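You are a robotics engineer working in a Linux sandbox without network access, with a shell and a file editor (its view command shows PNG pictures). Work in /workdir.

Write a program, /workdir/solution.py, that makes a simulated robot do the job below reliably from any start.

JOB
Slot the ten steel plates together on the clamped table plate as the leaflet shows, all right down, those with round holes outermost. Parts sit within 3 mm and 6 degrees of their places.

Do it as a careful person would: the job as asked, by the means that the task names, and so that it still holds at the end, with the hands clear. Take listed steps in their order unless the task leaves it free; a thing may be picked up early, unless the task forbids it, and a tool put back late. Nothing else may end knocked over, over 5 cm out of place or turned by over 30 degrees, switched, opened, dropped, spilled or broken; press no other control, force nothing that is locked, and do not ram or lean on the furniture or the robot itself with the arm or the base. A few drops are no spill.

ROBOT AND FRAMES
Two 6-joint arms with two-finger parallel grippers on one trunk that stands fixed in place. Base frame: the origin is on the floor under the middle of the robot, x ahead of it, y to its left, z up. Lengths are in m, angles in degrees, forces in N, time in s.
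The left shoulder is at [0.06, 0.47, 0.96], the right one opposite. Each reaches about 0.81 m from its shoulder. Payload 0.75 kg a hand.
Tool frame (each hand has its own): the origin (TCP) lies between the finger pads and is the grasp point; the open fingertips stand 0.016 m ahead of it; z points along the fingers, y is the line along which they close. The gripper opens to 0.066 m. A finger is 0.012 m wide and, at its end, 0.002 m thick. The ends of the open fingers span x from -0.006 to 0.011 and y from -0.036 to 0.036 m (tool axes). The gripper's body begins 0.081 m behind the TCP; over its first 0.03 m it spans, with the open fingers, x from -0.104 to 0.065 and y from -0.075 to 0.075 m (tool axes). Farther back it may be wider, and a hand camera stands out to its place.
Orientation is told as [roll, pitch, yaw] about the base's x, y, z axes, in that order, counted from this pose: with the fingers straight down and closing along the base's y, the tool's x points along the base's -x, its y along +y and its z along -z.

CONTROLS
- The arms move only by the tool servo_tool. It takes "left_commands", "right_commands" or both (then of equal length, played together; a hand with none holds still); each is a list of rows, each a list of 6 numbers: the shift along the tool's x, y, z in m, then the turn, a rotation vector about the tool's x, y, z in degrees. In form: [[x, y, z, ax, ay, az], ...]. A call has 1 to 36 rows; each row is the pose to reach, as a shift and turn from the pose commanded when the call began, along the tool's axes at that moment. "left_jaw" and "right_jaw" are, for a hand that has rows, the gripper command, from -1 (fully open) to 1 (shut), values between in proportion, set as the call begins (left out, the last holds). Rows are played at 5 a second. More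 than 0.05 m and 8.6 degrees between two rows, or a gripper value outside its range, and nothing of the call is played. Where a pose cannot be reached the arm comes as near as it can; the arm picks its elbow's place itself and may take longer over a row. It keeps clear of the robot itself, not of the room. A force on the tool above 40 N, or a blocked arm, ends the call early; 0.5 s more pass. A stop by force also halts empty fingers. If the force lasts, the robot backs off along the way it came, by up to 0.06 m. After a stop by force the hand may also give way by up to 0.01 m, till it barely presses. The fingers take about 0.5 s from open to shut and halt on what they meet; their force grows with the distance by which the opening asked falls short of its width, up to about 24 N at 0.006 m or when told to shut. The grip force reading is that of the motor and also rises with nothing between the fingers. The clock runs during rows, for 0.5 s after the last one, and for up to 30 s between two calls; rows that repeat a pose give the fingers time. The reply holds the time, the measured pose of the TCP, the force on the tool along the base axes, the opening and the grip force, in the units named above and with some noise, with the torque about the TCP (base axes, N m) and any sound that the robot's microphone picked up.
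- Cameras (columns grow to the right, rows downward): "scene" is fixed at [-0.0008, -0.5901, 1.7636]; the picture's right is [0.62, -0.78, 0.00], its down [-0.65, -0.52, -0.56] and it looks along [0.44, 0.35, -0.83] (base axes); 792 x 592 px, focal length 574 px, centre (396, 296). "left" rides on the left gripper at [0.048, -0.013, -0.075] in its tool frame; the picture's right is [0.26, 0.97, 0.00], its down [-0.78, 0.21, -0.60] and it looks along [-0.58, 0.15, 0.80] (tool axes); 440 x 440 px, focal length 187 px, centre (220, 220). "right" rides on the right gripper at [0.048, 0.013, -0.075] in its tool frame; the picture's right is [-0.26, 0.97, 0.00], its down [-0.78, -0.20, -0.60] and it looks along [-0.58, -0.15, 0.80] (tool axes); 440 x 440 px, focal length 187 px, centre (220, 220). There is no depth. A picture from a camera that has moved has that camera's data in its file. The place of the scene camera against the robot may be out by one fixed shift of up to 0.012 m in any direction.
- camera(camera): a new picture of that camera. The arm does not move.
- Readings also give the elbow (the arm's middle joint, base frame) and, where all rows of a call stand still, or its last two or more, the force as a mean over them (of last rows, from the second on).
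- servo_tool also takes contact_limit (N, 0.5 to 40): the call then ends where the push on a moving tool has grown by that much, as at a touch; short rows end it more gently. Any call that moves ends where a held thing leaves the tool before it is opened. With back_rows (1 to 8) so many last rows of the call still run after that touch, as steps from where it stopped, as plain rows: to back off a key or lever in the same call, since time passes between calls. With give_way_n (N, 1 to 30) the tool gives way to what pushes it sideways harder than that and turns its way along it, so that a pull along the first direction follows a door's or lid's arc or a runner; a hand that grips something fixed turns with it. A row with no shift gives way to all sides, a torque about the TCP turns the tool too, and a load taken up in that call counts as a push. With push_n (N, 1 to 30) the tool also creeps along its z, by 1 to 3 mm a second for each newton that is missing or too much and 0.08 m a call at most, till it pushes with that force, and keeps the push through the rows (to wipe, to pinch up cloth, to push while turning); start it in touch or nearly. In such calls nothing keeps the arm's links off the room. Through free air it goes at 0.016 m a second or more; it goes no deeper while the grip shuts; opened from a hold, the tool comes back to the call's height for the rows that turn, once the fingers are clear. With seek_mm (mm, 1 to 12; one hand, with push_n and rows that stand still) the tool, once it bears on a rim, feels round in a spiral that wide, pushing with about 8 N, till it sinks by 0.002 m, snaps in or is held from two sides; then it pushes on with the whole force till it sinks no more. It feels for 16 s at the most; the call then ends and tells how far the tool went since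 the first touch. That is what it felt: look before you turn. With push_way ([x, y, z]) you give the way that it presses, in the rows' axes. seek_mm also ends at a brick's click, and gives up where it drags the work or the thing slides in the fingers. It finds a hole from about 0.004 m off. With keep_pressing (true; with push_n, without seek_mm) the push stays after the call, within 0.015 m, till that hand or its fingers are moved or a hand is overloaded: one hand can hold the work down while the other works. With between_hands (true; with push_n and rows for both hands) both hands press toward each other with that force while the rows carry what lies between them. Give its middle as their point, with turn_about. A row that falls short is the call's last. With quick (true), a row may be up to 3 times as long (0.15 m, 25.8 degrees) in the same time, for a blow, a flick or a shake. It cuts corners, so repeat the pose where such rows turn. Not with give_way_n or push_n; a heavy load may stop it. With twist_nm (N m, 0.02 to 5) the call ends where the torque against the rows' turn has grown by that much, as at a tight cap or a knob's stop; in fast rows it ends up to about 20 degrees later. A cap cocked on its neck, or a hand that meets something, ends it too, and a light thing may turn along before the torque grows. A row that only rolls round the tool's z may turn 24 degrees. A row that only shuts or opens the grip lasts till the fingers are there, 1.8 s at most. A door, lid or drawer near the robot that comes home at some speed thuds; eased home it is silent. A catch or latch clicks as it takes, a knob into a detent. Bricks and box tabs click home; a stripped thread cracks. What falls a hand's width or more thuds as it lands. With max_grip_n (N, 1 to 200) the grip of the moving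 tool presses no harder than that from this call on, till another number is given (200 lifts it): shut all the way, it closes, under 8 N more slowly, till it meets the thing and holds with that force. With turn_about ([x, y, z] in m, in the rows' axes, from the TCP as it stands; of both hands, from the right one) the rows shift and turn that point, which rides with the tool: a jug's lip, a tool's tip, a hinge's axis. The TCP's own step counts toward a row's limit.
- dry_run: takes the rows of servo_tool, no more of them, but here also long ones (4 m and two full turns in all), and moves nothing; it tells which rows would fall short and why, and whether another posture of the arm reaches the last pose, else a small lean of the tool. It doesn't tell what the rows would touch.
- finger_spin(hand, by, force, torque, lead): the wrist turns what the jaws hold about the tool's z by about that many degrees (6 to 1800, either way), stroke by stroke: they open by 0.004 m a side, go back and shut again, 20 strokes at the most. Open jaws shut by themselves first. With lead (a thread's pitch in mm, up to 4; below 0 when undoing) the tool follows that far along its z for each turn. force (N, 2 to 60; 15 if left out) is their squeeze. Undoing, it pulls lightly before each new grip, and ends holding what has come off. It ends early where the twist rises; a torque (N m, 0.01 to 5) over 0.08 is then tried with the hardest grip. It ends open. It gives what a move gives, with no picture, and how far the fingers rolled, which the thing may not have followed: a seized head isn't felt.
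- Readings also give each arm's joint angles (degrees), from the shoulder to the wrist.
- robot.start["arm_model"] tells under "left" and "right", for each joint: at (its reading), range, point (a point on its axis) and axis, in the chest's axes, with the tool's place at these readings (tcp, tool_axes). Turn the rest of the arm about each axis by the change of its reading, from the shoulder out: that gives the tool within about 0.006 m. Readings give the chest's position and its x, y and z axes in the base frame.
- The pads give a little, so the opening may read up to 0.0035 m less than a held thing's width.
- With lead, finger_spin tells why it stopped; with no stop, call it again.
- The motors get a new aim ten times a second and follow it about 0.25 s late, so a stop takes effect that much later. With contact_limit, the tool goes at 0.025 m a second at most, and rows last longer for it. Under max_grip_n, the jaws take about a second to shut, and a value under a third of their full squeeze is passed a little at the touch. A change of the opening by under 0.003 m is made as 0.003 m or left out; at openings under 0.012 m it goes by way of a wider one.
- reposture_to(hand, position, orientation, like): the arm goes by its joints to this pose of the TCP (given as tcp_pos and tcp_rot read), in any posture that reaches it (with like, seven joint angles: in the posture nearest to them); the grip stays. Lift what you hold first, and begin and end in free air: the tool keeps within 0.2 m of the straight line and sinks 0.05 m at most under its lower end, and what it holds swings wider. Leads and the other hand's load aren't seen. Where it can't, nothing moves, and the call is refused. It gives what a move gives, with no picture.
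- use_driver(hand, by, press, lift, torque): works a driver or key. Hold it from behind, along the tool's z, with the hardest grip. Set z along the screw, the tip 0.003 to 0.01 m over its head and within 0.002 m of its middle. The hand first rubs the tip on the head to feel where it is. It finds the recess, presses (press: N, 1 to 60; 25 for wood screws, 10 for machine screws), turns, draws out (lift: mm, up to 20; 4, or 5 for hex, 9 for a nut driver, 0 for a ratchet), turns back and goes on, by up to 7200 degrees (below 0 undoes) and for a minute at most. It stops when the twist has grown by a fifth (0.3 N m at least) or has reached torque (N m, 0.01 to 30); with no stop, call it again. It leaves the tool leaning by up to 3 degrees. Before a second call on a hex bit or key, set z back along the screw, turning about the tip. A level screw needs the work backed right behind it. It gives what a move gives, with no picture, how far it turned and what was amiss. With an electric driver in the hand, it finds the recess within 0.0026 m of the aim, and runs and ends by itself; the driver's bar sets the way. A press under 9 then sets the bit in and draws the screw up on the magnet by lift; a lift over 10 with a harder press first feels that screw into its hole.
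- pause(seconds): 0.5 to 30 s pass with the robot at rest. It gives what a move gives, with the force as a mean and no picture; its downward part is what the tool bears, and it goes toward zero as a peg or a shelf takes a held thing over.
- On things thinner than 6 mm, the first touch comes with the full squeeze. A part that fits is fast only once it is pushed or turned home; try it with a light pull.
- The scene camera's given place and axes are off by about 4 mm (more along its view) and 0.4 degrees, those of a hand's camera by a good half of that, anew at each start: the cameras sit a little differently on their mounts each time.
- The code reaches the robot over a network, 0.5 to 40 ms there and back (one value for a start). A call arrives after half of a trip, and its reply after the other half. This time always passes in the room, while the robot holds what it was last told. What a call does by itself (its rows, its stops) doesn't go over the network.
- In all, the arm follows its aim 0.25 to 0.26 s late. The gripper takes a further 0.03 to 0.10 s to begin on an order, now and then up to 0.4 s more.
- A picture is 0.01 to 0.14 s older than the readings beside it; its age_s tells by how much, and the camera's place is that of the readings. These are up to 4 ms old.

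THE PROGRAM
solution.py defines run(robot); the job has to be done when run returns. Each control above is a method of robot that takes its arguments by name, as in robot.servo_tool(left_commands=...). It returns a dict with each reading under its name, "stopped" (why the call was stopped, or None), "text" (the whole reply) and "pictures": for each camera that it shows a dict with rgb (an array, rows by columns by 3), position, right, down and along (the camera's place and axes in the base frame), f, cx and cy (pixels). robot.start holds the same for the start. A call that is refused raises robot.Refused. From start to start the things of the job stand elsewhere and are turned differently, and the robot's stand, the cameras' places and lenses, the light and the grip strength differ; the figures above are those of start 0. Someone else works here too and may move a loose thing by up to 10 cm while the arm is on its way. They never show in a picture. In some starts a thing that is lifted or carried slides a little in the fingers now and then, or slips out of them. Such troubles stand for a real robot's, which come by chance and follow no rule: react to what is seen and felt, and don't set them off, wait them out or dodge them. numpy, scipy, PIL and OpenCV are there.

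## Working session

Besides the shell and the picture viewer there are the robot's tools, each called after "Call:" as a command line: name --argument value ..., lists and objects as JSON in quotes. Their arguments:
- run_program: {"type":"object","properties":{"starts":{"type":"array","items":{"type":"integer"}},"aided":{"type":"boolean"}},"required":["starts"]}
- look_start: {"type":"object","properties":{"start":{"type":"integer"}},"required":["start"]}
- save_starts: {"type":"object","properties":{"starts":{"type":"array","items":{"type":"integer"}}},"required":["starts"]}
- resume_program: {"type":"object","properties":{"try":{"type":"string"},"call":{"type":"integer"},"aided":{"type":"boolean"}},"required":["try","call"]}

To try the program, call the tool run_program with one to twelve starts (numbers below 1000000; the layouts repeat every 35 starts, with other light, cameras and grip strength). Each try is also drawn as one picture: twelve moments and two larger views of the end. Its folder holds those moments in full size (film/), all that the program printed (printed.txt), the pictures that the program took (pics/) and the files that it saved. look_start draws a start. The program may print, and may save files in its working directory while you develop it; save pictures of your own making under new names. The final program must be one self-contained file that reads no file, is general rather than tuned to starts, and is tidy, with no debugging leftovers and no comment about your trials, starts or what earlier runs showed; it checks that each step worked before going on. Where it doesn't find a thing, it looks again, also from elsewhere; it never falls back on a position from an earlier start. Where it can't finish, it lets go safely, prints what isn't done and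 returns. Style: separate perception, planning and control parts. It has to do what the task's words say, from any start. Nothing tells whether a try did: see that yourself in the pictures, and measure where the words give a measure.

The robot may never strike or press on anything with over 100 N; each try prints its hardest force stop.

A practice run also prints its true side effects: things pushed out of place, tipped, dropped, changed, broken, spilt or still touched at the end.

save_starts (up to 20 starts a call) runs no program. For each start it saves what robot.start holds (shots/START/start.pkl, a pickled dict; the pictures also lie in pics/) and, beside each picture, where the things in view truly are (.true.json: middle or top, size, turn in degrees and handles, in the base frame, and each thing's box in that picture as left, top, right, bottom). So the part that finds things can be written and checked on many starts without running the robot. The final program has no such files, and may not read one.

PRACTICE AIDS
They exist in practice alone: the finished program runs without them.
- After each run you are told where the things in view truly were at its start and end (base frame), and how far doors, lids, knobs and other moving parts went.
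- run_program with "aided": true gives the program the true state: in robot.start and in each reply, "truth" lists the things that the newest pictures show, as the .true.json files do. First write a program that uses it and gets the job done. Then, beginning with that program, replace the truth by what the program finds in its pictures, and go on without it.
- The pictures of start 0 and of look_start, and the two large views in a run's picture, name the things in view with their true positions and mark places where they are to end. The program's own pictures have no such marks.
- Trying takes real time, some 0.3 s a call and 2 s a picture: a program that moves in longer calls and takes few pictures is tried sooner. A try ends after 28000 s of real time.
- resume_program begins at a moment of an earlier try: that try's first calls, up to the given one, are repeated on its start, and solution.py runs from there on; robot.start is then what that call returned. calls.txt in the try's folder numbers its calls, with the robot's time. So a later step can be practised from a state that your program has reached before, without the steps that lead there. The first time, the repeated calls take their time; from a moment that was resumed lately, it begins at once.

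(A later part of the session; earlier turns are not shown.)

```bash
cd /workdir && cat src/e_plan.py
```

```text
# ======================================================================================
# Planning: grips, tilts and places. A hand leans along the plate, toward its shoulder
# ======================================================================================
UP = np.array([0.0, 0.0, 1.0])
GRIP_DEPTH, FORK = 0.004, 0.013


def skin(corners, step):
    """Points all over the surface of a convex solid."""
    points = []
    for a, b, c in corners[ConvexHull(corners).simplices]:
        count = int(max(np.linalg.norm(b - a), np.linalg.norm(c - a)) / step) + 1
        points += [a + ((b - a) * i + (c - a) * j) / count for i in range(count + 1) for j in range(count + 1 - i)]
    points = np.array(points)
    return points[np.unique(np.round(points / step), axis=0, return_index=True)[1]]


FINGER_SKIN = skin(FINGER, 0.003)
BODY_SKIN = np.vstack([skin(piece, 0.008) for piece in GRIPPER_BODY])


def gripper_skin(tool, width):
    return apply(tool, np.vstack([(FINGER_SKIN + (0, width / 2, 0)) * (1, side, 1) for side in (-1, 1)] + [BODY_SKIN]))


def clearance(points, plates):
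    """How far the points stay from the plates."""
    gaps = [np.abs(apply(inverse(plate.world), points) - (0, 0, HEIGHT / 2)) - (plate.length / 2, THICK / 2, HEIGHT / 2)
            for plate in plates]
    return min([np.linalg.norm(np.maximum(gap, 0), axis=1).min() for gap in gaps] + [1.0])


def leaning(lean):
    """The tool leaning in a plate's plane, its camera on the upper side."""
    return turn('y', lean) @ turn('z', 180 * (lean < 0)) @ FINGERS_DOWN


def grip_pose(offset, lean, tilt=0, depth=GRIP_DEPTH):
    """The tool on a plate's top edge."""
    return turn('x', tilt) @ shift(offset, 0, HEIGHT - depth) @ leaning(lean)


def way_to(arm, place):
    """Toward which end of a plate the arm's shoulder lies: 1 or -1."""
    return np.sign(apply(inverse(place), arm.kinematics.shoulder)[0])


def side_to(arm, place):
    """On which face's side of a plate, stood upright, the arm's shoulder lies: 1 or -1."""
    return np.sign(apply(inverse(righted(place)), arm.kinematics.shoulder)[1])


def least_tilt(arm, tool_at, start=0, bend=BENT):
    """The least tilt at which the arm reaches tool_at(tilt)."""
    for tilt in np.arange(start, 45, 0.5):
        if arm.reaches(tool_at(tilt), bend):
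            return tilt
    raise Trouble('a place is out of the %s arm\'s reach' % arm.hand)


def braced_tilt(arm, tool_at):
    """The tilt at which the arm reaches tool_at(tilt) with its shoulder as it stands."""
    shoulder, low, high = arm.angles[1], -35.0, 40.0
    for _ in range(16):
        tilt = (low + high) / 2
        low, high = (tilt, high) if arm.bends(tool_at(tilt))[0] > shoulder else (low, tilt)
    return high


def wrist_pose(arm, tool_at, wanted):
    """The pose tool_at(*values) nearest to the wanted values that leaves the shoulder and the elbow as they stand."""
    values = np.array(wanted, float)
    for _ in range(5):
        here = arm.bends(tool_at(*values))
        slopes = np.array([arm.bends(tool_at(*(values + step))) - here for step in np.eye(len(values))]).T
        values += np.linalg.lstsq(slopes, arm.angles[[SHOULDER, ELBOW]] - here, rcond=None)[0]
    return tool_at(*values)


def tilting(arm, place, pivot=0.0):
    """A function that gives a plate's place tilted toward the arm's shoulder, about a line at the pivot's height."""
    side = side_to(arm, place)
    return lambda tilt: place @ shift(z=pivot) @ turn('x', -side * tilt) @ shift(z=-pivot)


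def in_reach(arm, place, grip, start=0, bend=BENT, pivot=0.0):
    """The place of a plate held by this grip, tilted as far as the reach calls for."""
    tilted = tilting(arm, place, pivot)
    return tilted(least_tilt(arm, lambda tilt: tilted(tilt) @ grip, start, bend))


def choose_grip(arm, place, offset, leans):
    """The first lean, and the least tilt away from the shoulder, that lift a plate without wringing the wrist."""
    def room(choice):
        grip = grip_pose(offset, *choice)
        tools = [in_reach(arm, shift(z=height) @ righted(place), grip) @ grip for height in (0, 0.09)]
        return min(0, *(arm.wrist_room(tool, 73) for tool in tools))

    return max([(np.sign(offset) * lean, side_to(arm, place) * tilt) for tilt in (0, 3, 5) for lean in leans], key=room)


def edge_grip(arm, upright, offset, leans, gap, others):
    """A grip, if any, astride the long edges of a fallen plate with this gap under it. The frame is its upright one."""
    tilts = [tilt for tilt in range(0, 17, 4) if HEIGHT * tilt * DEG <= max(gap, 0)]
    for tilt, lean in sorted(product(tilts, leans), key=sum):
        grip = grip_pose(offset, way_to(arm, upright) * lean, depth=min(0.014 + gap, 0.019))
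        tool = tilting(arm, upright, HEIGHT / 2)(tilt) @ grip
        if arm.at_ease(tool, STRETCHED) and all(clearance(gripper_skin(tool, span), others) for span in (HEIGHT, 0.06)):
            return grip
    return None


def swung_out(arm, plate, share):
    """A shift and turn in the room by which a fallen plate's near end is pushed in and swung toward the shoulder."""
    way, side = way_to(arm, plate.upright), side_to(arm, plate.upright)
    heel = plate.upright @ shift(-way * plate.length / 2)
    return heel @ shift(-way * 0.025 * share) @ turn('z', way * side * 10 * max(share, 0)) @ inverse(heel)


def pushing_pose(arm, plate):
    """The open tool with one pad against a fallen plate's near end and the other finger above the plate."""
    way, side = way_to(arm, plate.upright), side_to(arm, plate.upright)
    tip = plate.upright @ shift(way * plate.length / 2, side * 0.008, HEIGHT / 2) @ turn('y', way * 7)
    return tip @ shift(-way * OPEN / 2) @ turn('z', 90) @ leaning(side * 20) @ shift(z=-0.018)


# Where a fallen plate is dragged to: ahead of the table plate and to the arm's side of it, its near end's heading
HAULS = {LONG: [(-0.068, 0.020, 110), (-0.077, 0.066, 120)], SHORT: [(-0.050, 0.085, 160)]}


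def haul_places(arm, table, plate):
    """The places through which a plate is dragged until its middle is in reach; a long one ends on the near clamp."""
    middle = apply(inverse(table) @ plate.world, MIDDLE)
    along = (inverse(table) @ plate.world)[:2, 0] * way_to(arm, plate.world)
    lying = turn('z', -np.arctan2(along[1], along[0]) / DEG) @ shift(*-middle[:2]) @ inverse(table) @ plate.world
    return [table @ shift(ahead, arm.side * aside) @ turn('z', arm.side * heading) @ lying
            for ahead, aside, heading in HAULS[plate.length]]


def heeled(place, end, degrees):
    """A lying plate's place with one end (its x) raised while the other stays down."""
    heel, axis = apply(place, (-end, 0, HEIGHT / 2)), np.cross(np.sign(end) * place[:3, 0], UP)
    return change(np.r_[heel, axis * degrees * DEG]) @ pose(-heel) @ place


def seats_in_order(table):
    """The places with the length of their plate and whether it is holed, in the leaflet's order."""
    long = [table @ shift(x) @ turn('z', 90) for x in LONG_SEATS]
    short = [table @ shift(0, y) for y in SHORT_SEATS]
    return ([(long[k], LONG, k in (0, 3)) for k in (2, 1, 3, 0)]
            + [(short[k], SHORT, k in (0, 5)) for k in (1, 4, 3, 2, 0, 5)])


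def station_on(table):
    """Where a short plate can hang across the long ones, between their slots, in reach of both hands."""
    return table @ shift(z=HEIGHT / 2)


def offer_place(table, seat):
    """Where one hand holds a plate up for the other: over the table plate's near side, parallel to its seat."""
    return pose(apply(table, (-0.07, 0, 0.14)), seat[:3, :3])


def aloft(arm, place):
    """A plate that lies as in this place, but high in front of the arm, where it can be turned any way."""
    return pose(arm.kinematics.shoulder + (0.41, -0.25 * arm.side, 0.03), place[:3, :3]) @ shift(z=-HEIGHT / 2)


def perched(seat, tilt, across, height):
    """A long plate tilted toward the seat's y, with the low edge of its tabs at this place over the slots."""
    return seat @ shift(0, across, height) @ turn('x', -tilt) @ shift(0, -THICK / 2, TAB_DEPTH)


TAB_EDGES = np.array([(x, THICK / 2, -TAB_DEPTH) for x in (-TAB_AT, TAB_AT)])


def tab_edges(place, seat):
    """Where the low edges of a long plate's two tabs lie in the seat's frame."""
    return apply(inverse(seat) @ place, TAB_EDGES)


def standing(place, seat):
    """Where a long plate that rests tilted on the table plate comes to stand when it is pushed upright."""
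    edges = tab_edges(place, seat)
    run = edges[1] - edges[0]
    return perched(seat @ shift(*edges.mean(0)[:2]) @ turn('z', np.arctan2(run[1], run[0]) / DEG), 0, 0, 0)


def fork_tip(place, offset, lean, across, depth):
    """The place for the tip of the finger on a plate's y side, that far from the plate's middle and below its top."""
    return place @ shift(offset - 0.016 * np.sin(lean * DEG), across, HEIGHT - depth)


def fork_pose(arm, tip, lean, pads):
    """The tool with a finger at this tip. Its lean and tilt and the tip's place along the plate (mm) give way."""
    def tool_at(lean, tilt, along=0):
        finger = tip @ turn('x', -tilt) @ shift(along / 1000, -FORK / 2) @ leaning(lean)
        return finger @ shift(z=-0.016) @ inverse(pads)

    return wrist_pose(arm, tool_at, (lean, braced_tilt(arm, lambda tilt: tool_at(lean, tilt)), 0))


def watching(target, heading, pitch, distance):
    """A tool pose from which the hand's camera sees a point past the open fingers."""
    return pose(target) @ turn('z', heading) @ turn('y', -pitch) @ FINGERS_DOWN @ shift(-0.015, 0, -distance)


def watch_pose(arm, seat, tool, plate):
    """A near pose for this arm to see a plate's face from, all the way from the other hand's tool pose to its seat."""
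    target = apply(seat, (-0.02 * np.sign(inverse(plate.local)[0, 3]), 0, HEIGHT / 2))
    normal = seat[:3, 1] * np.sign(seat[:3, 1] @ (target - arm.kinematics.shoulder))
    face = np.arctan2(normal[1], normal[0]) / DEG
    aside = np.sign(np.cross(normal, target - arm.kinematics.shoulder)[2])
    busy = np.vstack([gripper_skin(tool, 0.03)[::3], apply(tool @ plate.local, plate.shape.points[::20])])
    busy = cKDTree(np.vstack([busy, busy - UP * 0.04, busy - UP * 0.08]))

    def clear(watcher):
        return busy.query(gripper_skin(watcher, OPEN)[::3], distance_upper_bound=0.1)[0].min() > 0.04

    for distance in np.arange(0.13, 0.35, 0.02):
        for swerve, pitch in ((25, 40), (35, 35), (10, 45), (35, 45), (45, 45)):
            watcher = watching(target, face + aside * swerve, pitch, distance)
            if arm.at_ease(watcher) and clear(watcher):
                return watcher
    raise Trouble('no place for the %s hand to watch from' % arm.hand)


def rest_pose(arm):
    """In front of the arm's shoulder, out of the other hand's way."""
    return pose(arm.kinematics.shoulder + (0.34, -0.17 * arm.side, 0.04)) @ turn('z', -30 * arm.side) @ FINGERS_DOWN


def aside_pose(arm):
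    """Out of the scene camera's way."""
    return pose(arm.kinematics.shoulder + (0.23, 0.24 * arm.side, 0.11)) @ turn('z', 45 * arm.side) @ FINGERS_DOWN


# Where to look for plates: ahead of the table plate and to the arm's side of it, heading inward, pitch
FIRST_LOOKS = [(0, 0.09, 0, 20), (0, 0.24, 0, 38), (0, 0.33, 55, 35), (0, 0.27, -40, 32)]
FURTHER_LOOKS = [[(0, 0.28, 25, 25), (0, 0.36, 75, 40), (-0.03, 0.3, -55, 30)],
                 [(-0.12, 0.1, 0, 15), (-0.1, 0.3, 0, 15), (0, 0.46, 0, 25), (0.06, 0.3, 10, 35)]]


def survey_poses(arm, table, looks):
    tools = [watching(table[:3, 3] + (ahead, arm.side * aside, 0.03), -arm.side * heading, pitch, 0.19)
             for ahead, aside, heading, pitch in looks]
    return [tool for tool in tools if arm.at_ease(tool)]


def overlook_pose(arm, table):
    """A pose from which the hand's camera sees the grid from the arm's own side."""
    return watching(table[:3, 3] + (0, arm.side * 0.06, 0.03), -arm.side * 50, 28, 0.17)
```

```bash
cd /workdir && cat src/f_job.py
```

```text
# ======================================================================================
# Control: a hand at work on a plate, with the other hand's camera looking on
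# ======================================================================================
class Hand:
    CARRY, PLAY = 0.085, 0.016
    PERCH, MOST_SLIDE = 14, 0.009

    def __init__(self, arm, sight):
        self.arm, self.sight = arm, sight
        self.helper = None
        self.plate, self.origin, self.span = None, None, THICK
        self.pads = np.eye(4)
        self.watching = False

    # ---- seeing -----------------------------------------------------------------------
    @property
    def place(self):
        return self.arm.tool @ self.plate.local

    @property
    def grip(self):
        return inverse(self.plate.local)

    @property
    def holding(self):
        return bool(self.plate) and self.filled

    @property
    def filled(self):
        """Whether the fingers stand as far apart as the plate's faces, or the edges of a fallen one."""
        return self.span / 2 < self.arm.width < self.span + 0.002

    def watch(self, seat):
        self.arm.swing(watch_pose(self.arm, seat, self.helper.arm.tool, self.helper.plate))
        self.watching = True

    def overlook(self):
        self.arm.swing(overlook_pose(self.arm, self.sight.table.world))
        self.watching = True

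    def rest(self):
        if np.linalg.norm(difference(self.arm.tool, rest_pose(self.arm))[:3]) > 0.04:
            self.arm.swing(rest_pose(self.arm))
        if self.arm.width < OPEN - 0.005:
            self.arm.set_jaw(OPEN)
        self.watching = False

    @property
    def eyes(self):
        return [self.arm] + [self.helper.arm] * self.helper.watching

    def pinched(self, local):
        """A plate's place in the hand, midway between the pads and flat against them."""
        if self.span == HEIGHT:
            return self.pads @ shift(y=-apply(local, MIDDLE)[1]) @ local
        pad = apply(inverse(local), PAD) * (1, 0, 1)
        swing = Rotation.align_vectors([(0, np.sign(local[1, 1]), 0)], [local[:3, 1]])[0].as_matrix()
        return pose(apply(self.pads, PAD), swing @ local[:3, :3]) @ pose(-pad)

    def see_held(self):
        """Measure how the plate lies in the fingers; it may have slid."""
        plate, before = self.plate, self.pinched(self.plate.local)
        pad, results = apply(inverse(before), PAD), []
        for mm, degrees in (((2, 1.2, 2), (0.7, 1.5, 0.6)), ((8, 1.2, 6), (0.7, 10, 0.6)), ((5, 2, 5), (6, 5, 2))):
            plate.local = before
            seen = self.sight.look(self.eyes, plate, about(pad, spread(mm, degrees)))
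            results.append((seen - 0.03 * len(results), plate.local))
            if seen > CLEARLY_SEEN:
                break
        seen, plate.local = max(results, key=lambda result: result[0])
        if seen < FAINTLY_SEEN:
            plate.local = before
            raise Trouble('the plate is not seen in the %s hand' % self.arm.hand)

    def slide_since(self, before):
        """How far the plate has slid down in the fingers from this place in them, as their own camera shows it."""
        plate, pad = self.plate, apply(inverse(before), PAD)
        guesses = [before @ pose(pad) @ turn('y', -np.sign(pad[0]) * droop) @ pose(-pad) @ shift(z=-slide)
                   for slide, droop in ((0, 0), (0.012, 6), (0.012, 28))]
        self.sight.glance(self.arm, plate, about(pad, spread((2, 0.2, 3), (0.4, 3, 0.4))), guesses)
        slide, plate.local = apply(self.grip, PAD)[2] - pad[2], before
        return slide

    def see_standing(self, plate, mm, degrees, guesses=None):
        return self.sight.look(self.eyes, plate, spread(mm, degrees), guesses)

    def see_leaning(self, plate, upright):
        """Find a long plate that stands in this place or leans from it."""
        foot = shift(0, THICK / 2, -TAB_DEPTH)
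        guesses = [upright @ foot @ turn('x', -tilt) @ inverse(foot) for tilt in (0, 7, 14, -8)]
        if self.see_standing(plate, (1.5, 1.5, 2.5), (2.5, 1.5, 1), guesses) < SEEN:
            raise Trouble('a long plate got away from the fingers')

    # ---- moving a held plate ----------------------------------------------------------
    def loads(self, support=0.0):
        """The plate's weight, less what it rests on bears."""
        return [((support - self.plate.shape.weight) * UP, apply(self.plate.local, MIDDLE))]

    def bring(self, *places, support=0.0, touching=False, **options):
        self.arm.move(*[place @ self.grip for place in places], loads=self.loads(support),
                      free=not (support or touching), **options)

    def braced(self, place_at):
        """The place_at(tilt) that the arm reaches with its shoulder at rest."""
        return place_at(braced_tilt(self.arm, lambda tilt: place_at(tilt) @ self.grip))

    def steer(self, place_at, speed=0.02, **options):
        """Move a long plate with the shoulder at rest, since it cannot lift it this far out. The tilt gives way."""
        self.bring(self.braced(place_at), speed=speed, resting=[SHOULDER], **options)

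    def descend(self, place_at, tilt, bend):
        """Bring a long plate down at this tilt, or at the one that the reach or the weak shoulder calls for."""
        tilt = least_tilt(self.arm, lambda tilt: place_at(tilt) @ self.grip, tilt, bend)
        if self.arm.bends(place_at(tilt) @ self.grip)[0] > self.arm.angles[SHOULDER]:
            self.bring(place_at(tilt), speed=0.04)
        else:
            self.steer(place_at, 0.04)

    def offsets(self, place):
        """How far the plate's lower corners are from where they would be in this place: along, across, up."""
        corners = [(x, 0, 0) for x in (-0.075, 0.075)]
        return apply(inverse(place) @ self.place, corners) - corners

    def carry(self, place, tilt=0, bend=BENT):
        """Lift the plate out and carry it over the others to above this place."""
        arm, start, table = self.arm, self.place, self.sight.table.world
        if self.plate.length == LONG and start[2, 3] > table[2, 3] + 0.11:
            return self.descend(tilting(arm, shift(z=self.CARRY) @ place), tilt, bend)
        rubbing = self.plate.length == SHORT and self.sight.over_table(start) and not arm.can_raise(self.loads(-3))
        strong = self.plate.length == SHORT or arm.can_raise(self.loads())
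        top = table[2, 3] + self.CARRY if strong else self.origin[2, 3] + HEIGHT + TAB_DEPTH + 0.014

        def raised(spot, height):
            return shift(z=height - spot[2, 3]) @ spot

        for height, speed in ((min(start[2, 3] + 0.032, top), 0.04), (top, 0.1)):
            if strong and not rubbing:
                self.bring(in_reach(arm, raised(start, height), self.grip), speed=speed, touching=height < top)
            else:
                self.steer(tilting(arm, raised(start, height), rubbing * HEIGHT / 2), 0.04, touching=True)
            if self.span == THICK and np.linalg.norm(difference(self.origin, start)[:3]) < 0.012:
                self.check_lift(start)
        if strong:
            self.bring(in_reach(arm, raised(place, top), self.grip, tilt, bend), speed=0.12)
        else:
            for spot in (between(start, place, 0.5), place):
                self.steer(tilting(arm, raised(spot, top)), 0.12, touching=True)

    def check_lift(self, start):
        """A plate that sticks, or has slid to the fingertips, is not carried off but let go where it stood."""
        plate, slide = self.plate, self.slide_since(self.plate.local)
        stuck = plate.length == LONG and self.place[2, 3] < start[2, 3] + 0.015
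        if stuck or slide > self.MOST_SLIDE:
            self.bring(shift(z=0.6 * slide) @ start, speed=0.03, support=plate.shape.weight)
            self.let_go()
            plate.local = self.origin
            self.withdraw(plate)
            raise Trouble('a plate sticks in its slots' if stuck else 'a plate slid in the %s hand' % self.arm.hand)

    def show(self, seat):
        if not self.helper.watching:
            self.helper.watch(seat)
        self.see_held()
        self.pads = shift(0, apply(self.plate.local, apply(self.grip, PAD) * (1, 0, 1))[1], 0)

    # ---- taking and letting go --------------------------------------------------------
    def reach_for(self, plate, grip, pivot):
        """Bring the open fingers down astride a plate, so that they can tilt it about the pivot's height."""
        arm, grip = self.arm, grip @ inverse(self.pads)
        bend = WELL_BENT if plate.parked else STRETCHED if plate.fallen else BENT
        self.span = HEIGHT if plate.fallen else THICK

        def above(height):
            level = HEIGHT if height and not plate.fallen else pivot
            return in_reach(arm, shift(z=height) @ righted(plate.world, level), grip, 0, bend, level) @ grip

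        if np.linalg.norm(difference(arm.tool, above(0.09))[3:]) > 45 * DEG:
            arm.swing(above(0.11))
        arm.move(above(0.09), above(0.04), speed=0.15, jaw=self.span + self.PLAY)
        for height in (0.02, 0.0):
            if self.sight.look([arm], plate, spread(1.0, 0.5), steady=True) < SEEN:
                raise Trouble('the plate is not where it was')
            arm.move(above(height), speed=0.04, free=not plate.fallen)
        for _ in range(5):
            if abs(arm.tool[2, 3] - above(0)[2, 3]) > 0.003 and not plate.fallen:
                arm.nudge(above(0))

    def close_on(self, plate):
        self.arm.set_jaw(0)
        if not self.filled:
            self.arm.set_jaw(self.span + self.PLAY)
            raise Trouble('the %s hand did not get hold of the plate' % self.arm.hand)
        self.sight.update_hands()
        plate.attach(self.sight.hands[self.arm])
        plate.local = self.pinched(plate.local)
        self.plate = plate

    def take(self, plate, grip):
        self.reach_for(plate, grip, (plate.parked or plate.fallen) * HEIGHT / 2)
        self.origin = plate.world
        self.close_on(plate)
        if self.helper.plate is plate:
            self.take_over()
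        self.sight.glance(self.arm, plate, about(apply(self.grip, PAD), spread((0.3, 1.5, 0.3), (0.5, 0.2, 0.5))))

    def let_go(self):
        self.sight.update_hands()
        self.plate.attach(None)
        self.plate = None
        self.arm.set_jaw(FORK - THICK + self.span)
        self.arm.loads = []

    def rise(self, place, height, **options):
        """Raise the empty hand, tilting it about a plate's place if the reach calls for it."""
        grip = inverse(place) @ self.arm.tool
        self.arm.move(in_reach(self.arm, shift(z=height) @ place, grip, 0, STRETCHED) @ grip, **options)

    def withdraw(self, plate):
        self.rise(plate.world, 0.04, speed=0.04, jaw=self.span + self.PLAY - 0.003)

    def leave(self, place):
        self.helper.rest()
        self.rise(place, 0.05)

    def retreat(self):
        """Draw the empty hand up out of whatever it is in, and back."""
        tool = self.arm.tool
        height = self.sight.table.world[2, 3] + 0.14 - tool[2, 3] if self.sight.table else 0
        if height > 0:
            heading = np.arctan2(tool[1, 1], tool[0, 1]) / DEG + 90
            self.rise(pose(tool[:3, 3]) @ turn('z', heading), height, speed=0.04)
        self.rest()

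    def put_back(self):
        """Put the plate where it was taken from, or, failing that, on whatever is under it."""
        plate = self.plate
        try:
            self.helper.rest()
            if self.span == HEIGHT:
                return self.lay_back()
            self.carry(self.origin)
            if plate.parked:
                self.show(self.origin)
                return self.park(self.origin)
            self.lower_into_rack()
        except Trouble:
            if self.plate:
                down = shift(z=min(self.sight.table.world[2, 3] - self.place[2, 3], 0))
                with suppress(Trouble):
                    self.arm.send([down @ self.arm.command], contact_limit=8)
        if self.plate:
            self.let_go()
            self.withdraw(plate)

    def lower_into_rack(self):
        for _ in range(3):
            hover = in_reach(self.arm, shift(z=0.018) @ self.origin, self.grip)
            self.bring(hover, speed=0.04)
            self.see_held()
            self.align(hover, (0.003, 0.0008, 0.003))
            self.bring(in_reach(self.arm, self.origin, self.grip), speed=0.02, support=self.plate.shape.weight)
            if self.offsets(self.origin)[:, 2].max() < 0.005:
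                return

    # ---- fallen plates ----------------------------------------------------------------
    def edge_grips(self, plate, place):
        """The grips, or None, at a fallen plate's middle (for holding it up in this place) and at its near end."""
        sight = self.sight
        if plate.world[2, 1] * side_to(self.arm, place) < 0:
            plate.local = plate.local @ turn('z', 180)
        middle = -0.009 * way_to(self.helper.arm, place) if plate.length == LONG else 0
        end = way_to(self.arm, plate.world) * (plate.length / 2 - 0.02)
        gap = apply(inverse(sight.table.world) @ plate.world, MIDDLE)[2] - THICK / 2 if sight.in_the_way(plate) else 1
        return [edge_grip(self.arm, plate.upright, offset, leans, gap, sight.besides(plate))
                for offset, leans in ((middle, (-1, 12)), (end, (12, 19, 26)))]

    def swing_out(self, plate):
        """Push a fallen plate's near end aslant, away from the plate that it lies against."""
        arm, pushing = self.arm, pushing_pose(self.arm, plate)
        tools = [swung_out(arm, plate, share) @ pushing for share in (-0.16, 0.05, 1)]
        arm.swing(shift(z=0.08) @ tools[-1])
        for height in (0.06, 0.015, 0, 0):
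            arm.move(shift(z=height) @ tools[0], speed=0.04)
            self.sight.look([arm])
        arm.move(*tools[1:], speed=0.02, free=False)
        plate.local = swung_out(arm, plate, 0.85) @ plate.local
        arm.move(shift(z=0.07) @ between(tools[2], tools[1], 0.2), free=False)

    def haul(self, plate, grip):
        """Take a fallen plate by its near end, raise that end and drag the plate toward the arm."""
        places, end = haul_places(self.arm, self.sight.table.world, plate), np.sign(grip[0, 3]) * plate.length / 2
        self.take(plate, grip)
        starts = [heeled(between(self.origin, places[0], share), end, 8) for share in (0, 0.2, 0.4, 0.6)]
        start = [place for place in starts if self.arm.reaches(place @ self.grip, STRETCHED)][:1]
        try:
            raised = [heeled(place, end, 8) for place in places]
            self.bring(*start, *raised, speed=0.04, support=plate.shape.weight / 2)
            self.bring(heeled(places[-1], end, 3 * (plate.length == LONG)), speed=0.03, support=plate.shape.weight)
        finally:
            self.let_go()
            self.withdraw(plate)

    def pick_up(self, plate, grip):
        """Take a fallen plate by its edges and draw it in until it can be raised."""
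        self.take(plate, grip)
        self.carry(self.origin)
        inward = righted(self.origin)[:3, 1] * side_to(self.arm, self.origin)
        for distance in np.arange(0.03, 0.16, 0.03):
            if not self.arm.can_raise(self.loads(-0.5)):
                self.steer(tilting(self.arm, pose(inward * distance + UP * 0.07) @ self.origin), 0.08, touching=True)

    def turn_over(self, place):
        """Raise a plate that is held by its edges, wheel it round to lie as in this place, and bring it over that."""
        self.bring(aloft(self.arm, self.place), speed=0.12)
        self.arm.wheel(aloft(self.arm, place) @ self.grip)
        self.bring(in_reach(self.arm, shift(z=0.07) @ place, self.grip), speed=0.12)

    def offer(self, place):
        """Hold the plate upright in this place, as the other hand's camera shows it."""
        self.helper.rest()
        self.sight.glance(self.arm, self.plate, about(MIDDLE, spread((2, 3, 1), (4, 2, 6))))
        self.turn_over(place)
        self.bring(place)
        self.helper.watch(place)
        for mm, degrees in ((8, 4), (3, 1.5)):
            if self.sight.look([self.helper.arm], self.plate, about(MIDDLE, spread(mm, degrees))) < SEEN:
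                raise Trouble('the plate is not seen in the %s hand' % self.arm.hand)
            self.bring(place, speed=0.04)
        self.sight.look([self.helper.arm], self.plate, about(MIDDLE, spread(1.5, 0.7)))
        self.helper.rest()

    def take_over(self):
        """Take up the weight of the plate that both hands hold, and draw the other hand away."""
        giver = self.helper.arm
        self.origin, self.helper.plate = self.plate.seat, None
        try:
            self.bring(self.place, touching=True)
        finally:
            giver.move(giver.tool, loads=[], free=False, jaw=OPEN)
            giver.move(giver.tool @ shift(z=-0.07))
            self.helper.rest()

    def lay_back(self):
        plate = self.plate
        if not plate.fallen:
            self.turn_over(self.origin)
        self.bring(*[in_reach(self.arm, shift(z=height) @ self.origin, self.grip) for height in (0.07, 0.02)])
        self.bring(in_reach(self.arm, self.origin, self.grip), speed=0.03, support=plate.shape.weight)
        self.let_go()
        self.withdraw(plate)

    # ---- long plates ------------------------------------------------------------------
    def set_down(self, spot, across, bend):
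        """Stand a long plate on the low edges of its tabs, tilted toward the robot."""
        self.descend(lambda tilt: perched(spot, tilt, 0, 0.016), self.PERCH, bend)
        self.see_held()
        self.steer(lambda tilt: perched(spot, tilt, across, 0.006))
        self.creep(spot, across, 0.006)
        self.steer(lambda tilt: perched(spot, tilt, across, 0), support=self.plate.shape.weight)

    def tabs_in(self, seat):
        edges = tab_edges(self.place, seat)
        return edges[:, 2].max() < -0.0018 and np.abs(edges[:, 1]).max() < 0.004

    def creep(self, seat, across, height=None):
        """Edge the tabs' low edges to this far across their slots: at a height, or sliding on what bears them."""
        for _ in range(8):
            edges = tab_edges(self.place, seat)
            level = height or edges[:, 2].mean() - 0.0001
            miss = edges - TAB_EDGES * (1, 0, 0) - (0, across, level)
            if (np.abs(miss) < (0.0006, 0.0006, 0.003)).all() or edges[:, 2].max() < -0.003:
                return
            self.arm.nudge(self.braced(lambda tilt: perched(seat, tilt, across, level)) @ self.grip)

    def drag_in(self, seat):
        """Draw the tabs across their slots until both have dropped in."""
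        for attempt in range(8):
            edges = tab_edges(self.place, seat)
            if edges[:, 1].max() > 0.0027 or abs(edges[:, 0].mean()) > 0.0013 or attempt % 3 == 2:
                self.creep(seat, 0.0)
            self.creep(seat, 0.0026)
            across = np.clip(tab_edges(self.place, seat)[:, 1].mean(), 0.001, 0.003)
            self.steer(lambda tilt: perched(seat, tilt, across, -0.0035), support=self.plate.shape.weight + 1)
            self.see_held()
            if self.tabs_in(seat):
                return
        raise Trouble('the tabs of a long plate did not go into their slots')

    def fork(self, tips, lean, speed=0.015):
        """Move the open fingers astride a long plate. Shoulder and elbow rest, as they are too coarse for this."""
        tools = [fork_pose(self.arm, tip, lean, self.pads) for tip in tips]
        self.arm.move(*tools, speed=speed, free=False, resting=[SHOULDER, ELBOW])

    def stand_up(self, plate, offset, lean, loose=False):
        """Push a leaning plate upright with the open fingers: it sinks into its slots or, if loose, stands free."""
        across = 0.002 + 0.001 * loose if tilt_of(plate.world) > 0 else 0.006
        for _ in range(5):
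            upright = standing(plate.world, plate.seat) if loose else plate.seat
            self.fork([fork_tip(upright, offset, lean, across, 0.015)], lean)
            self.see_leaning(plate, upright)
            if abs(tilt_of(plate.world)) < 2.7:
                break
            across -= 0.0005 * tilt_of(plate.world)

    def shift_grip(self, old, new, lean):
        """Stand a long plate free on its tabs, pass the open fingers along it and take it again near its end."""
        plate = self.plate
        self.let_go()
        self.stand_up(plate, old, lean, loose=True)
        self.arm.set_jaw(THICK + self.PLAY)
        upright = standing(plate.world, plate.seat)
        way = np.linspace((old, 0.005, 0.015), (new, 0.008, 0.021), 5)
        self.fork([fork_tip(upright, offset, lean, across, depth) for offset, across, depth in way], lean, 0.03)
        self.see_leaning(plate, upright)
        self.close_on(plate)

    def slide_home(self, seat):
        """Line a long plate up with its seat, clear of the clamps, and slide it along on its tabs."""
        self.see_held()
        for along in tab_edges(self.place, seat)[:, 0].mean() * np.array([1, 0.7, 0.4, 0.07]):
            spot = seat @ shift(along)
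            self.steer(lambda tilt: perched(spot, tilt, 0.001, 0), support=self.plate.shape.weight)
            edges = tab_edges(self.place, spot)
            if abs(edges[:, 0].mean()) > 0.012:
                raise Trouble('a long plate does not slide')
            if edges[:, 1].min() < -0.002:
                self.creep(spot, 0.001)
        self.see_held()

    # ---- short plates -----------------------------------------------------------------
    def align(self, place, tolerance):
        for _ in range(5):
            self.bring(place, speed=0.025)
            if (np.abs(self.offsets(place)) < tolerance).all():
                break

    def pass_level(self, place, level, tolerance):
        """Lower the plate past a level at which edges meet, gently enough to leave the grip as it is."""
        for _ in range(5):
            above = shift(z=level + 0.013) @ place
            if self.place[2, 3] < above[2, 3] and not self.arm.can_raise(self.loads(-3)):
                self.steer(tilting(self.arm, above, HEIGHT / 2), 0.04, touching=True)
            else:
                self.bring(above, speed=0.04, touching=True)
            self.see_held()
            self.align(shift(z=level + 0.005) @ place, tolerance)
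            self.bring(shift(z=level - 0.005) @ place, speed=0.015, support=0.5)
            self.see_held()
            if self.offsets(place)[:, 2].max() > level - 0.002:
                self.bring(shift(z=level - 0.007) @ place, speed=0.015, support=self.plate.shape.weight)
                self.see_held()
            if self.offsets(place)[:, 2].max() < level - 0.002:
                return
        raise Trouble('a short plate did not go down')

    def release_height(self, place):
        others = self.sight.besides(self.plate)
        return next(height for height in np.arange(0, 0.05, 0.002)
                    if clearance(gripper_skin(shift(z=height) @ place @ self.grip, FORK), others) > 0.003)

    def park(self, station):
        """Hang a short plate across the long ones, between their slots."""
        place = in_reach(self.arm, station, self.grip, 0, WELL_BENT, HEIGHT / 2)
        self.pass_level(place, HEIGHT / 2, (0.0008, 0.003, 0.003))
        self.bring(shift(z=self.release_height(place)) @ place, speed=0.02, support=self.plate.shape.weight / 2)
        plate, aside = self.plate, apply(inverse(station) @ self.place, MIDDLE)[1]
        self.let_go()
        plate.local, plate.parked = station @ shift(0, aside, 0), True
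        self.withdraw(plate)
        self.see_standing(plate, (1, 3, 2), (0.5, 1, 1.5))

    def slot_in(self, seat):
        """Lower a short plate into the long ones' slots, as far as the fingers have room."""
        for level in (HEIGHT, HEIGHT / 2):
            self.pass_level(seat, level, (0.0008, 0.0008, 0.003))
        self.bring(shift(z=self.release_height(seat)) @ seat, speed=0.02, support=self.plate.shape.weight / 2)

    def push_down(self, plate, grip):
        """Take a short plate that sticks in its slots by the very edge and push it home."""
        self.take(plate, shift(z=2 * GRIP_DEPTH) @ grip)
        self.bring(plate.seat, speed=0.02, support=plate.shape.weight + 8)
        self.let_go()
```

```bash
cd /workdir && cat src/g_main.py
```

```text
# ======================================================================================
# The job, step by step
# ======================================================================================
class Job:
    SHORT_GRIP, SHORT_LEANS = 0.046, (42, 37, 32, 26, 22)
    MID_GRIP, FAR_GRIP, END_GRIP, LONG_LEANS = 0.02, 0.03, 0.105, (32, 26, 38)
    MOST_TILT = 24

    def __init__(self, robot):
        arms = [Arm(robot, 'left'), Arm(robot, 'right')]
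        self.sight = Sight(robot, arms)
        self.hands = left, right = [Hand(arm, self.sight) for arm in arms]
        left.helper, right.helper = right, left
        self.done, self.upset = self.sight.slotted, []

    def do(self):
        self.find_table()
        self.find_plates()
        for seat, length, holed in seats_in_order(self.sight.table.world):
            self.fill(seat, length, holed)
        self.check()

    # ---- finding things ---------------------------------------------------------------
    def find_table(self):
        sight = self.sight
        for hand in self.hands:
            hand.arm.swing(aside_pose(hand.arm))
        sight.find_table(sight.scene_view())
        self.rest()
        sight.update_hands()
        if not (sight.table or sight.find_table(sight.scene_view())
                or any(sight.find_table(sight.hand_view(hand.arm), 3) for hand in self.hands)):
            raise Trouble('the table plate is not found')

    def find_plates(self):
        sight, survey = self.sight, Survey(self.sight, self.upset)
        self.rest()
        for looks in [FIRST_LOOKS] + FURTHER_LOOKS:
            for hand in self.hands:
                for tool in survey_poses(hand.arm, sight.table.world, looks):
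                    hand.arm.swing(tool)
                    survey.add_view(hand.arm)
                hand.rest()
            if self.upset and not survey.complete():
                survey.add_fallen()
            if survey.complete():
                break
        for plate in sight.loose:
            plate.parked = plate.length == SHORT and sight.over_table(plate.world) and not plate.fallen

    def overlook(self, *sought):
        for hand in self.hands:
            hand.overlook()
        return self.sight.look([hand.arm for hand in self.hands], *sought)

    def next_plate(self, length, holed):
        """The plate of this kind that is waiting halfway, or lies in the way, or else the one standing farthest out.

        The plain plates go in first, so when a holed one is due, all that are left have holes.
        """
        def rank(plate):
            waiting = plate.parked or self.sight.in_the_way(plate)
            return plate.likely, waiting, not plate.fallen, plate.holed, np.hypot(*plate.world[:2, 3])

        for looked in (False, True):
            loose = [plate for plate in self.sight.loose if plate.length == length and (holed or not plate.holed)]
            if loose:
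                plate = max(loose, key=rank)
                plate.set_holed(holed)
                return plate
            if not looked:
                self.find_plates()
        raise Trouble('the next plate is not found')

    def nearest_hand(self, place):
        return min(self.hands, key=lambda hand: np.linalg.norm(hand.arm.kinematics.shoulder - place[:3, 3]))

    def taker(self, plate, seat):
        """The hand that is to take a plate by its top edge. A fallen plate is held up for it by the other hand."""
        hand = self.nearest_hand(plate.world)
        hand.helper.rest()
        if not plate.fallen:
            return hand
        plate.seat, place = seat, offer_place(self.sight.table.world, seat)
        hand.pick_up(plate, self.fetch_nearer(hand, plate, place))
        self.persist(hand, hand.offer, place)
        return hand.helper

    def fetch_nearer(self, hand, plate, place):
        """The grip at a fallen plate's middle. On the table plate, the plate is shifted until there is one."""
        for _ in range(6):
            middle, end = hand.edge_grips(plate, place)
            if middle is not None:
                return middle
            if not self.sight.in_the_way(plate):
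                break
            before = plate.world
            if end is None:
                hand.swing_out(plate)
            else:
                hand.haul(plate, end)
            guesses = [between(plate.world, before, share) for share in (0, 0.33, 0.67, 1)]
            if self.overlook(plate, about(MIDDLE, spread((6, 3, 6), (6, 2, 1.5))), guesses) < SEEN:
                raise Trouble('a fallen plate is not where it was shifted to')
            self.rest()
        raise Trouble('a fallen plate is hemmed in or out of reach')

    # ---- trying again -----------------------------------------------------------------
    def rest(self):
        for hand in self.hands:
            hand.rest()

    @staticmethod
    def persist(hand, step, *arguments):
        """Do a step with a held plate, again if it fails with the plate still in the hand."""
        for tries_left in (2, 1, 0):
            try:
                return step(*arguments)
            except Trouble as trouble:
                if not (tries_left and hand.holding):
                    raise
                print('Once more, since', trouble)

    def clear_hands(self):
        """Let go of everything, where it can stand, and draw both hands back."""
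        for hand in self.hands:
            with suppress(Trouble):
                if hand.holding:
                    hand.put_back()
                elif hand.plate:
                    hand.let_go()
        for hand in sorted(self.hands, key=lambda hand: not hand.watching):
            with suppress(Trouble):
                hand.retreat()

    def fill(self, seat, length, holed):
        for tries_left in (3, 2, 1, 0):
            plate = self.next_plate(length, holed)
            plate.face(seat)
            source = plate.world
            try:
                return self.place_long(plate, seat) if length == LONG else self.place_short(plate, seat)
            except Trouble as trouble:
                if not tries_left:
                    raise
                print('Looking again, since', trouble)
                self.take_stock(plate, source, seat)
                if any(other.seat is seat for other in self.done):
                    return

    def take_stock(self, plate, source, seat):
        """After a failed step, see where the plate has got to, and set right what leans."""
        self.clear_hands()
        self.overlook()
        places = [source, seat, plate.world] + [station_on(self.sight.table.world)] * (plate.length == SHORT)
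        if plate not in self.done:
            if self.sight.finds_in(plate, seat):
                self.done.append(plate)
            else:
                self.search_for(plate, places, seat)
                self.overlook()
        with suppress(Trouble):
            self.straighten(self.hands[0])
        self.clear_hands()

    def search_for(self, lost, places, seat):
        self.sight.plates.remove(lost)
        self.upset = [Plate(place, lost.length, lost.holed) for place in places]
        self.find_plates()
        for plate in self.sight.loose:
            plate.face(seat)
            plate.seat = seat
            if plate.down:
                plate.set_holed(lost.holed)
                self.done.append(plate)

    # ---- long plates ------------------------------------------------------------------
    def place_long(self, plate, seat):
        """Stand the plate tilted on the table plate, draw its tabs into their slots and push it upright."""
        hand = self.taker(plate, seat)
        way = way_to(hand.arm, seat)
        lean, tilt = choose_grip(hand.arm, plate.world, way * self.MID_GRIP, self.LONG_LEANS)
        far = not hand.arm.reaches(perched(seat, self.MOST_TILT, 0, 0.016) @ grip_pose(way * self.MID_GRIP, lean))
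        offset = way * (self.FAR_GRIP if far or hand.helper.plate else self.MID_GRIP)
        spot = seat @ shift(far * way * (TABLE_SIZE[1] / 2 - TAB_AT - TAB_WIDTH / 2 - 0.003))
        hand.take(plate, grip_pose(offset, lean, tilt))
        self.persist(hand, hand.carry, spot, hand.PERCH)
        self.persist(hand, hand.show, seat)
        self.persist(hand, hand.set_down, spot, *((0.006, STRETCHED) if far else (0.0005, BENT)))
        plate.seat = seat
        if far:
            hand.see_held()
            hand.shift_grip(offset, way * self.END_GRIP, lean)
            offset = way * self.END_GRIP
            self.persist(hand, hand.slide_home, seat)
        for tries_left in (2, 1, 0):
            self.persist(hand, hand.drag_in, seat)
            hand.let_go()
            hand.stand_up(plate, offset, lean)
            if plate.down:
                break
            if not tries_left:
                raise Trouble('a long plate does not sink into its slots')
            hand.close_on(plate)
            hand.see_held()
        self.done.append(plate)
        hand.withdraw(plate)
        self.straighten(hand)
        hand.leave(seat)

    def straighten(self, hand):
        """Set upright any long plate that leans in its slots, where it would bar the short ones."""
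        for _ in range(5):
            self.sight.look(hand.eyes)
            for plate in self.sight.unbraced:
                self.sight.examine(plate)
            plate = next((plate for plate in self.sight.unbraced if abs(tilt_of(plate.world)) > 3.5), None)
            if not plate:
                return
            offset, lean = way_to(hand.arm, plate.seat) * np.array([self.END_GRIP, self.LONG_LEANS[0]])
            hand.reach_for(plate, grip_pose(offset, lean, depth=-0.002), HEIGHT)
            hand.arm.set_jaw(FORK)
            hand.stand_up(plate, offset, lean)
            hand.withdraw(plate)

    # ---- short plates -----------------------------------------------------------------
    def short_grip(self, hand, place):
        offset = way_to(hand.arm, place) * self.SHORT_GRIP
        return grip_pose(offset, *choose_grip(hand.arm, place, offset, self.SHORT_LEANS))

    def place_short(self, plate, seat):
        """Slot the plate in. If its seat is on the other hand's side, it is left halfway for that hand."""
        hand = self.nearest_hand(seat)
        fetcher = hand if plate.parked else self.taker(plate, seat)
        if fetcher is not hand:
            station = station_on(self.sight.table.world)
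            fetcher.take(plate, self.short_grip(fetcher, plate.world))
            self.persist(fetcher, fetcher.carry, station, 0, WELL_BENT)
            self.persist(fetcher, fetcher.show, station)
            self.persist(fetcher, fetcher.park, station)
            fetcher.leave(station)
        if plate.parked:
            hand.helper.rest()
        hand.take(plate, self.short_grip(hand, plate.world))
        self.persist(hand, hand.carry, seat)
        self.persist(hand, hand.show, seat)
        self.persist(hand, hand.slot_in, seat)
        hand.let_go()
        plate.seat, plate.parked = seat, False
        self.done.append(plate)
        self.settle(hand, plate)
        hand.leave(seat)

    def settle(self, hand, plate):
        """See that a short plate has dropped right down, and push it if it has not."""
        for tries_left in (2, 1, 0):
            plate.local = plate.seat
            hand.withdraw(plate)
            hand.see_standing(plate, (1, 1, 6), (0.7, 1, 0.5))
            if plate.down:
                plate.local = plate.seat
                return
            if tries_left:
                hand.push_down(plate, self.short_grip(hand, plate.seat))

    # ---- the end ----------------------------------------------------------------------
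    def check(self):
        """Look the finished grid over from both sides, and push down what stands proud."""
        sight = self.sight
        for _ in range(3):
            self.overlook()
            self.rest()
            for plate in self.done:
                if plate.length == SHORT:
                    sight.examine(plate)
            proud = [plate for plate in self.done if not plate.down]
            for plate in proud:
                hand = self.nearest_hand(plate.seat)
                hand.push_down(plate, self.short_grip(hand, plate.seat))
                plate.local = plate.seat
                hand.withdraw(plate)
                hand.leave(plate.seat)
                hand.rest()
            if not proud:
                return

    def report(self):
        missing = len(LONG_SEATS) + len(SHORT_SEATS) - len(self.done)
        proud = sum(not plate.down for plate in self.done)
        if missing or proud:
            print('Not done: %d plates are not slotted in, and %d are not right down.' % (missing, proud))
        else:
            print('All ten plates are slotted in and right down.')


def run(robot):
    job = Job(robot)
    try:
        job.do()
    except Trouble as trouble:
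        print('Giving up, since', trouble)
        job.clear_hands()
    job.report()
```

```bash
cd /workdir && cp -r src src_v35 && cat dbg.py dbg_run.py inj6.py | head -220; ls runs | tail -20
```

```text
def draw_fit(view, parts, solids, scale=2, lift=0.7):
    im=cv2.resize((255*(view.rgb/255.)**lift).astype(np.uint8),None,fx=scale,fy=scale,interpolation=cv2.INTER_CUBIC)
    cs,_=cv2.findContours(cv2.resize(view.hidden,None,fx=scale,fy=scale,interpolation=0),cv2.RETR_LIST,cv2.CHAIN_APPROX_SIMPLE)
    cv2.drawContours(im,cs,-1,(0,150,255),1)
    for p in parts:
        o=Outline(view,p,solids)
        if not len(o): continue
        px=o.drawn()[1]; s=o.support()
        for (u,v),w in zip((px+0.5)*scale,s):
            u=int(u);v=int(v); im[v:v+1+(scale>2),u:u+1+(scale>2)]=(0,255,0) if w>0.35 else (255,0,0)
    return im

import pickle,time
np.set_printoptions(suppress=True,linewidth=200,precision=2)
LOG=open('log.txt','w')
def say(*a):
    import builtins; builtins.print(*a,file=LOG,flush=True)
def print(*a):
    import builtins; say('PRINT',*a); builtins.print(*a)
def fmt(d): return np.round(d*np.r_[[1000]*3,[1/DEG]*3],1)
def wdiff(a,b): return np.r_[b[:3,3]-a[:3,3],Rotation.from_matrix(b[:3,:3]@a[:3,:3].T).as_rotvec()]
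COUNT=[0]; SEAT=[]; DATA=[]; REC=[]
_look=Sight.look
def look(s,arms,plate=None,*a,**kw):
    t0=time.time(); r=_look(s,arms,plate,*a,**kw); n=COUNT[0]; COUNT[0]+=1
    txt='#%d c%d '%(n,len(REC[0].calls))+('DROPPED VIEW ' if len(s.views)<len(arms) else '')
    for v in s.views:
        h=v.frame.parent; a=[a for a in arms if s.hands[a] is h][0]
        txt+=' %s surprise %s sup %.2f'%(a.hand[0],fmt(wdiff(h.expected,h.local)),support([v],[p for p in s.parts if p is not plate],s.parts))
        cv2.imwrite('f%03d_%s.jpg'%(n,a.hand),draw_fit(v,s.parts,s.parts)[...,::-1],[1,92])
    if plate and s.views:
        txt+='\n      plate moved %s sup %s'%(fmt(difference(plate.expected,plate.local)),np.array([support([v],[plate],s.parts) for v in s.views]))
        if SEAT: txt+=' off %s'%fmt(difference(SEAT[0],plate.world))+(' tabs %s'%(tab_edges(plate.world,SEAT[0])[:,1:]*1000).round(1).tolist() if plate.length==LONG else '')
        try:
            W=pose((0.58,0.005,0.754))@inverse(s.table.world)@plate.world; c=apply(W,(0,0,0.022 if plate.length==LONG else 0.025))
            t=min([t for t in TRUTH if 'centre' in t and ('long' if plate.length==LONG else 'short') in t['name']],key=lambda t:np.linalg.norm(c-t['centre']))
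            txt+=' ERR %s yaw %.1f tilt %.1f/%s'%(((c-t['centre'])*1000).round(1),(np.arctan2(W[1,0],W[0,0])/DEG-t['yaw']+90)%180-90,np.arccos(W[2,2])/DEG,t['tilt'])
        except Exception: pass
    say(txt); return r
Sight.look=look
_move=Arm.move
def move(a,*T,**kw):
    _move(a,*T,**kw); say('   go',a.hand[0],fmt(wdiff(T[-1],a.tool)),'q',np.degrees(a.angles).round(0),'F',a.reply[a.hand+'_wrist_force'],'w',a.width)
Arm.move=move
_track=Arm.track
def track(a,path,loads,braced,**kw):
    q0=a.angles; way=_track(a,path,loads,braced,**kw); q=a.angles
    DATA.append(dict(hand=a.hand,q0=q0,q=q,goal=path[-1],cmd=a.kinematics.solve(a.command,q)[0],way=way,loads=loads,path=path,braced=braced,bias=a.lag_bias.copy(),F=a.reply[a.hand+'_wrist_force']))
    return way
Arm.track=track
def traced(cls,name):
    f=getattr(cls,name)
    def g(*a,**k):
        if name in('place_long','place_short'): SEAT[:]=[a[2]]; say('=== plate',a[1].world[:3,3],'to',a[2][:3,3],'call',len(REC[0].calls))
        else: say('>',name,'c%d'%len(REC[0].calls))
        if name in('park','slot_in'): SEAT[:]=[a[1]]
        return f(*a,**k)
    setattr(cls,name,g)
for n in 'reach_for close_on carry let_go withdraw set_down drag_in shift_grip slide_home creep stand_up slot_in park pass_level align push_down put_back retreat swing_out haul pick_up turn_over offer take_over lay_back'.split(): traced(Hand,n)
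for n in 'place_long place_short straighten find_plates check take_stock'.split(): traced(Job,n)
_complete=Survey.complete
def complete(v):
    r=_complete(v); say('SURVEY',r,'table',fmt(difference(pose((0.58,0.005,0.754)),v.sight.table.world)))
    for p in v.sight.loose:
        h=p.holed; W=pose((0.58,0.005,0.754))@inverse(v.sight.table.world)@p.world
        say('   ',p.length,h,'' if p.likely else 'STRAY',(W[:3,3]*1000).round(1),'yaw %.1f holes %.2f'%(np.arctan2(W[1,0],W[0,0])/DEG,v.holes(p)),np.array([support([w],[p],v.sight.parts) for w in v.views])); p.set_holed(h)
    return r
Survey.complete=complete
_examine=Sight.examine
def examine(s,p):
    _examine(s,p); d=difference(p.seat,p.local)
    if np.abs(d).max()>1e-6: say('   FAULT',p.seat[:3,3],fmt(d))
Sight.examine=examine
_nudge=Arm.nudge
def nudge(a,T):
    _nudge(a,T); say('     nudge',fmt(wdiff(T,a.tool)),'F',a.reply[a.hand+'_wrist_force'])
Arm.nudge=nudge
TRUTH=[]
class Recorder:
    def __init__(s,robot): s.robot=robot; s.start=robot.start; s.Refused=robot.Refused; s.calls=[]
    def __getattr__(s,name):
        f=getattr(s.robot,name)
        def g(**kw):
            r=f(**kw); keep={k:v for k,v in r.items() if k not in('pictures','text','truth')}
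            if name=='camera': keep['pictures']={k:dict(p,rgb=cv2.imencode('.png',np.ascontiguousarray(p['rgb']))[1]) for k,p in r['pictures'].items()}
            s.calls.append((name,kw,keep))
            if r.get('truth'): TRUTH[:]=r['truth'] if isinstance(r['truth'],list) else r['truth'].get('things',[])
            if r.get('stopped'): say('   STOPPED call',len(s.calls),r['text'][:400])
            return r
        return g
_run=run
def run(robot):
    robot=Recorder(robot); REC.append(robot); t0=time.time()
    try: _run(robot)
    except Exception as e:
        import traceback; say(traceback.format_exc()); print(repr(e))
    say('real time %.0f'%(time.time()-t0))
    pickle.dump(GL,open('glances.pkl','wb'))
    for k in range(0,len(robot.calls),200): pickle.dump((robot.start,robot.calls[k:k+200]),open('replay%d.pkl'%(k//200),'wb'))
    pickle.dump(DATA,open('data.pkl','wb'))
_glance=Sight.glance
def glance(s,arm,plate,*a):
    b=plate.local; _glance(s,arm,plate,*a); n=COUNT[0]; COUNT[0]+=1; pad=pose(apply(inverse(b),PAD))
    say('#%d c%d GLANCE %s sup %.2f'%(n,len(REC[0].calls),fmt(difference(b@pad,plate.local@pad)),support(s.views,[plate],s.parts)))
    cv2.imwrite('f%03d_%s.jpg'%(n,arm.hand),draw_fit(s.views[0],[plate],s.parts)[...,::-1],[1,92])
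    GL.append(dict(call=len(REC[0].calls),hand=arm.hand,before=b,after=plate.local,length=plate.length,holed=plate.holed,camera=s.cameras[arm].local,n=len(a),picture=REC[0].calls[-1][2]['pictures'][arm.hand],width=arm.width))
Sight.glance=glance; GL=[]
# injected drops over the table; the case is chosen by the start's tcps (see PLAN): n:(height,across,tilt)
ONCE={}
def case(h):
    return min(PLAN.items(),key=lambda e:np.linalg.norm(np.array(e[0])-np.r_[h.sight.robot.start['left_tcp_pos'],h.sight.robot.start['right_tcp_pos']]))[1]
def drop(h):
    say('INJECT drop',h.place[:3,3],tilt_of(h.place)); h.arm.set_jaw(0.013); h.arm.set_jaw(0); raise Trouble('injected drop')
_sd=Hand.set_down
def sd(h,spot,across,bend):
    n=len(h.sight.slotted); c=case(h)
    if n in c and n not in ONCE:
        ONCE[n]=1; h.descend(lambda t: perched(spot,t,c[n][1],c[n][0]),c[n][2],bend); drop(h)
    _sd(h,spot,across,bend)
Hand.set_down=sd
_pl=Hand.pass_level
def pl(h,place,level,tol):
    n=len(h.sight.slotted); c=case(h)
    if n in c and n not in ONCE:
        ONCE[n]=1; p=shift(z=h.sight.table.world[2,3]+c[n][0]-place[2,3],y=c[n][1])@righted(place); h.bring(in_reach(h.arm,p,h.grip,c[n][2])); drop(h)
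    _pl(h,place,level,tol)
Hand.pass_level=pl
_fill=Job.fill
def fill(j,*a):
    if len(j.done)<case(j.hands[0])['stop']: _fill(j,*a)
Job.fill=fill
037_start5
037_start6
038_start100
038_start101
038_start102
038_start103
038_start104
038_start105
038_start106
038_start107
038_start108
038_start109
038_start110
038_start111
039_start1
039_start10
039_start12
039_start2
039_start4
039_start8
```

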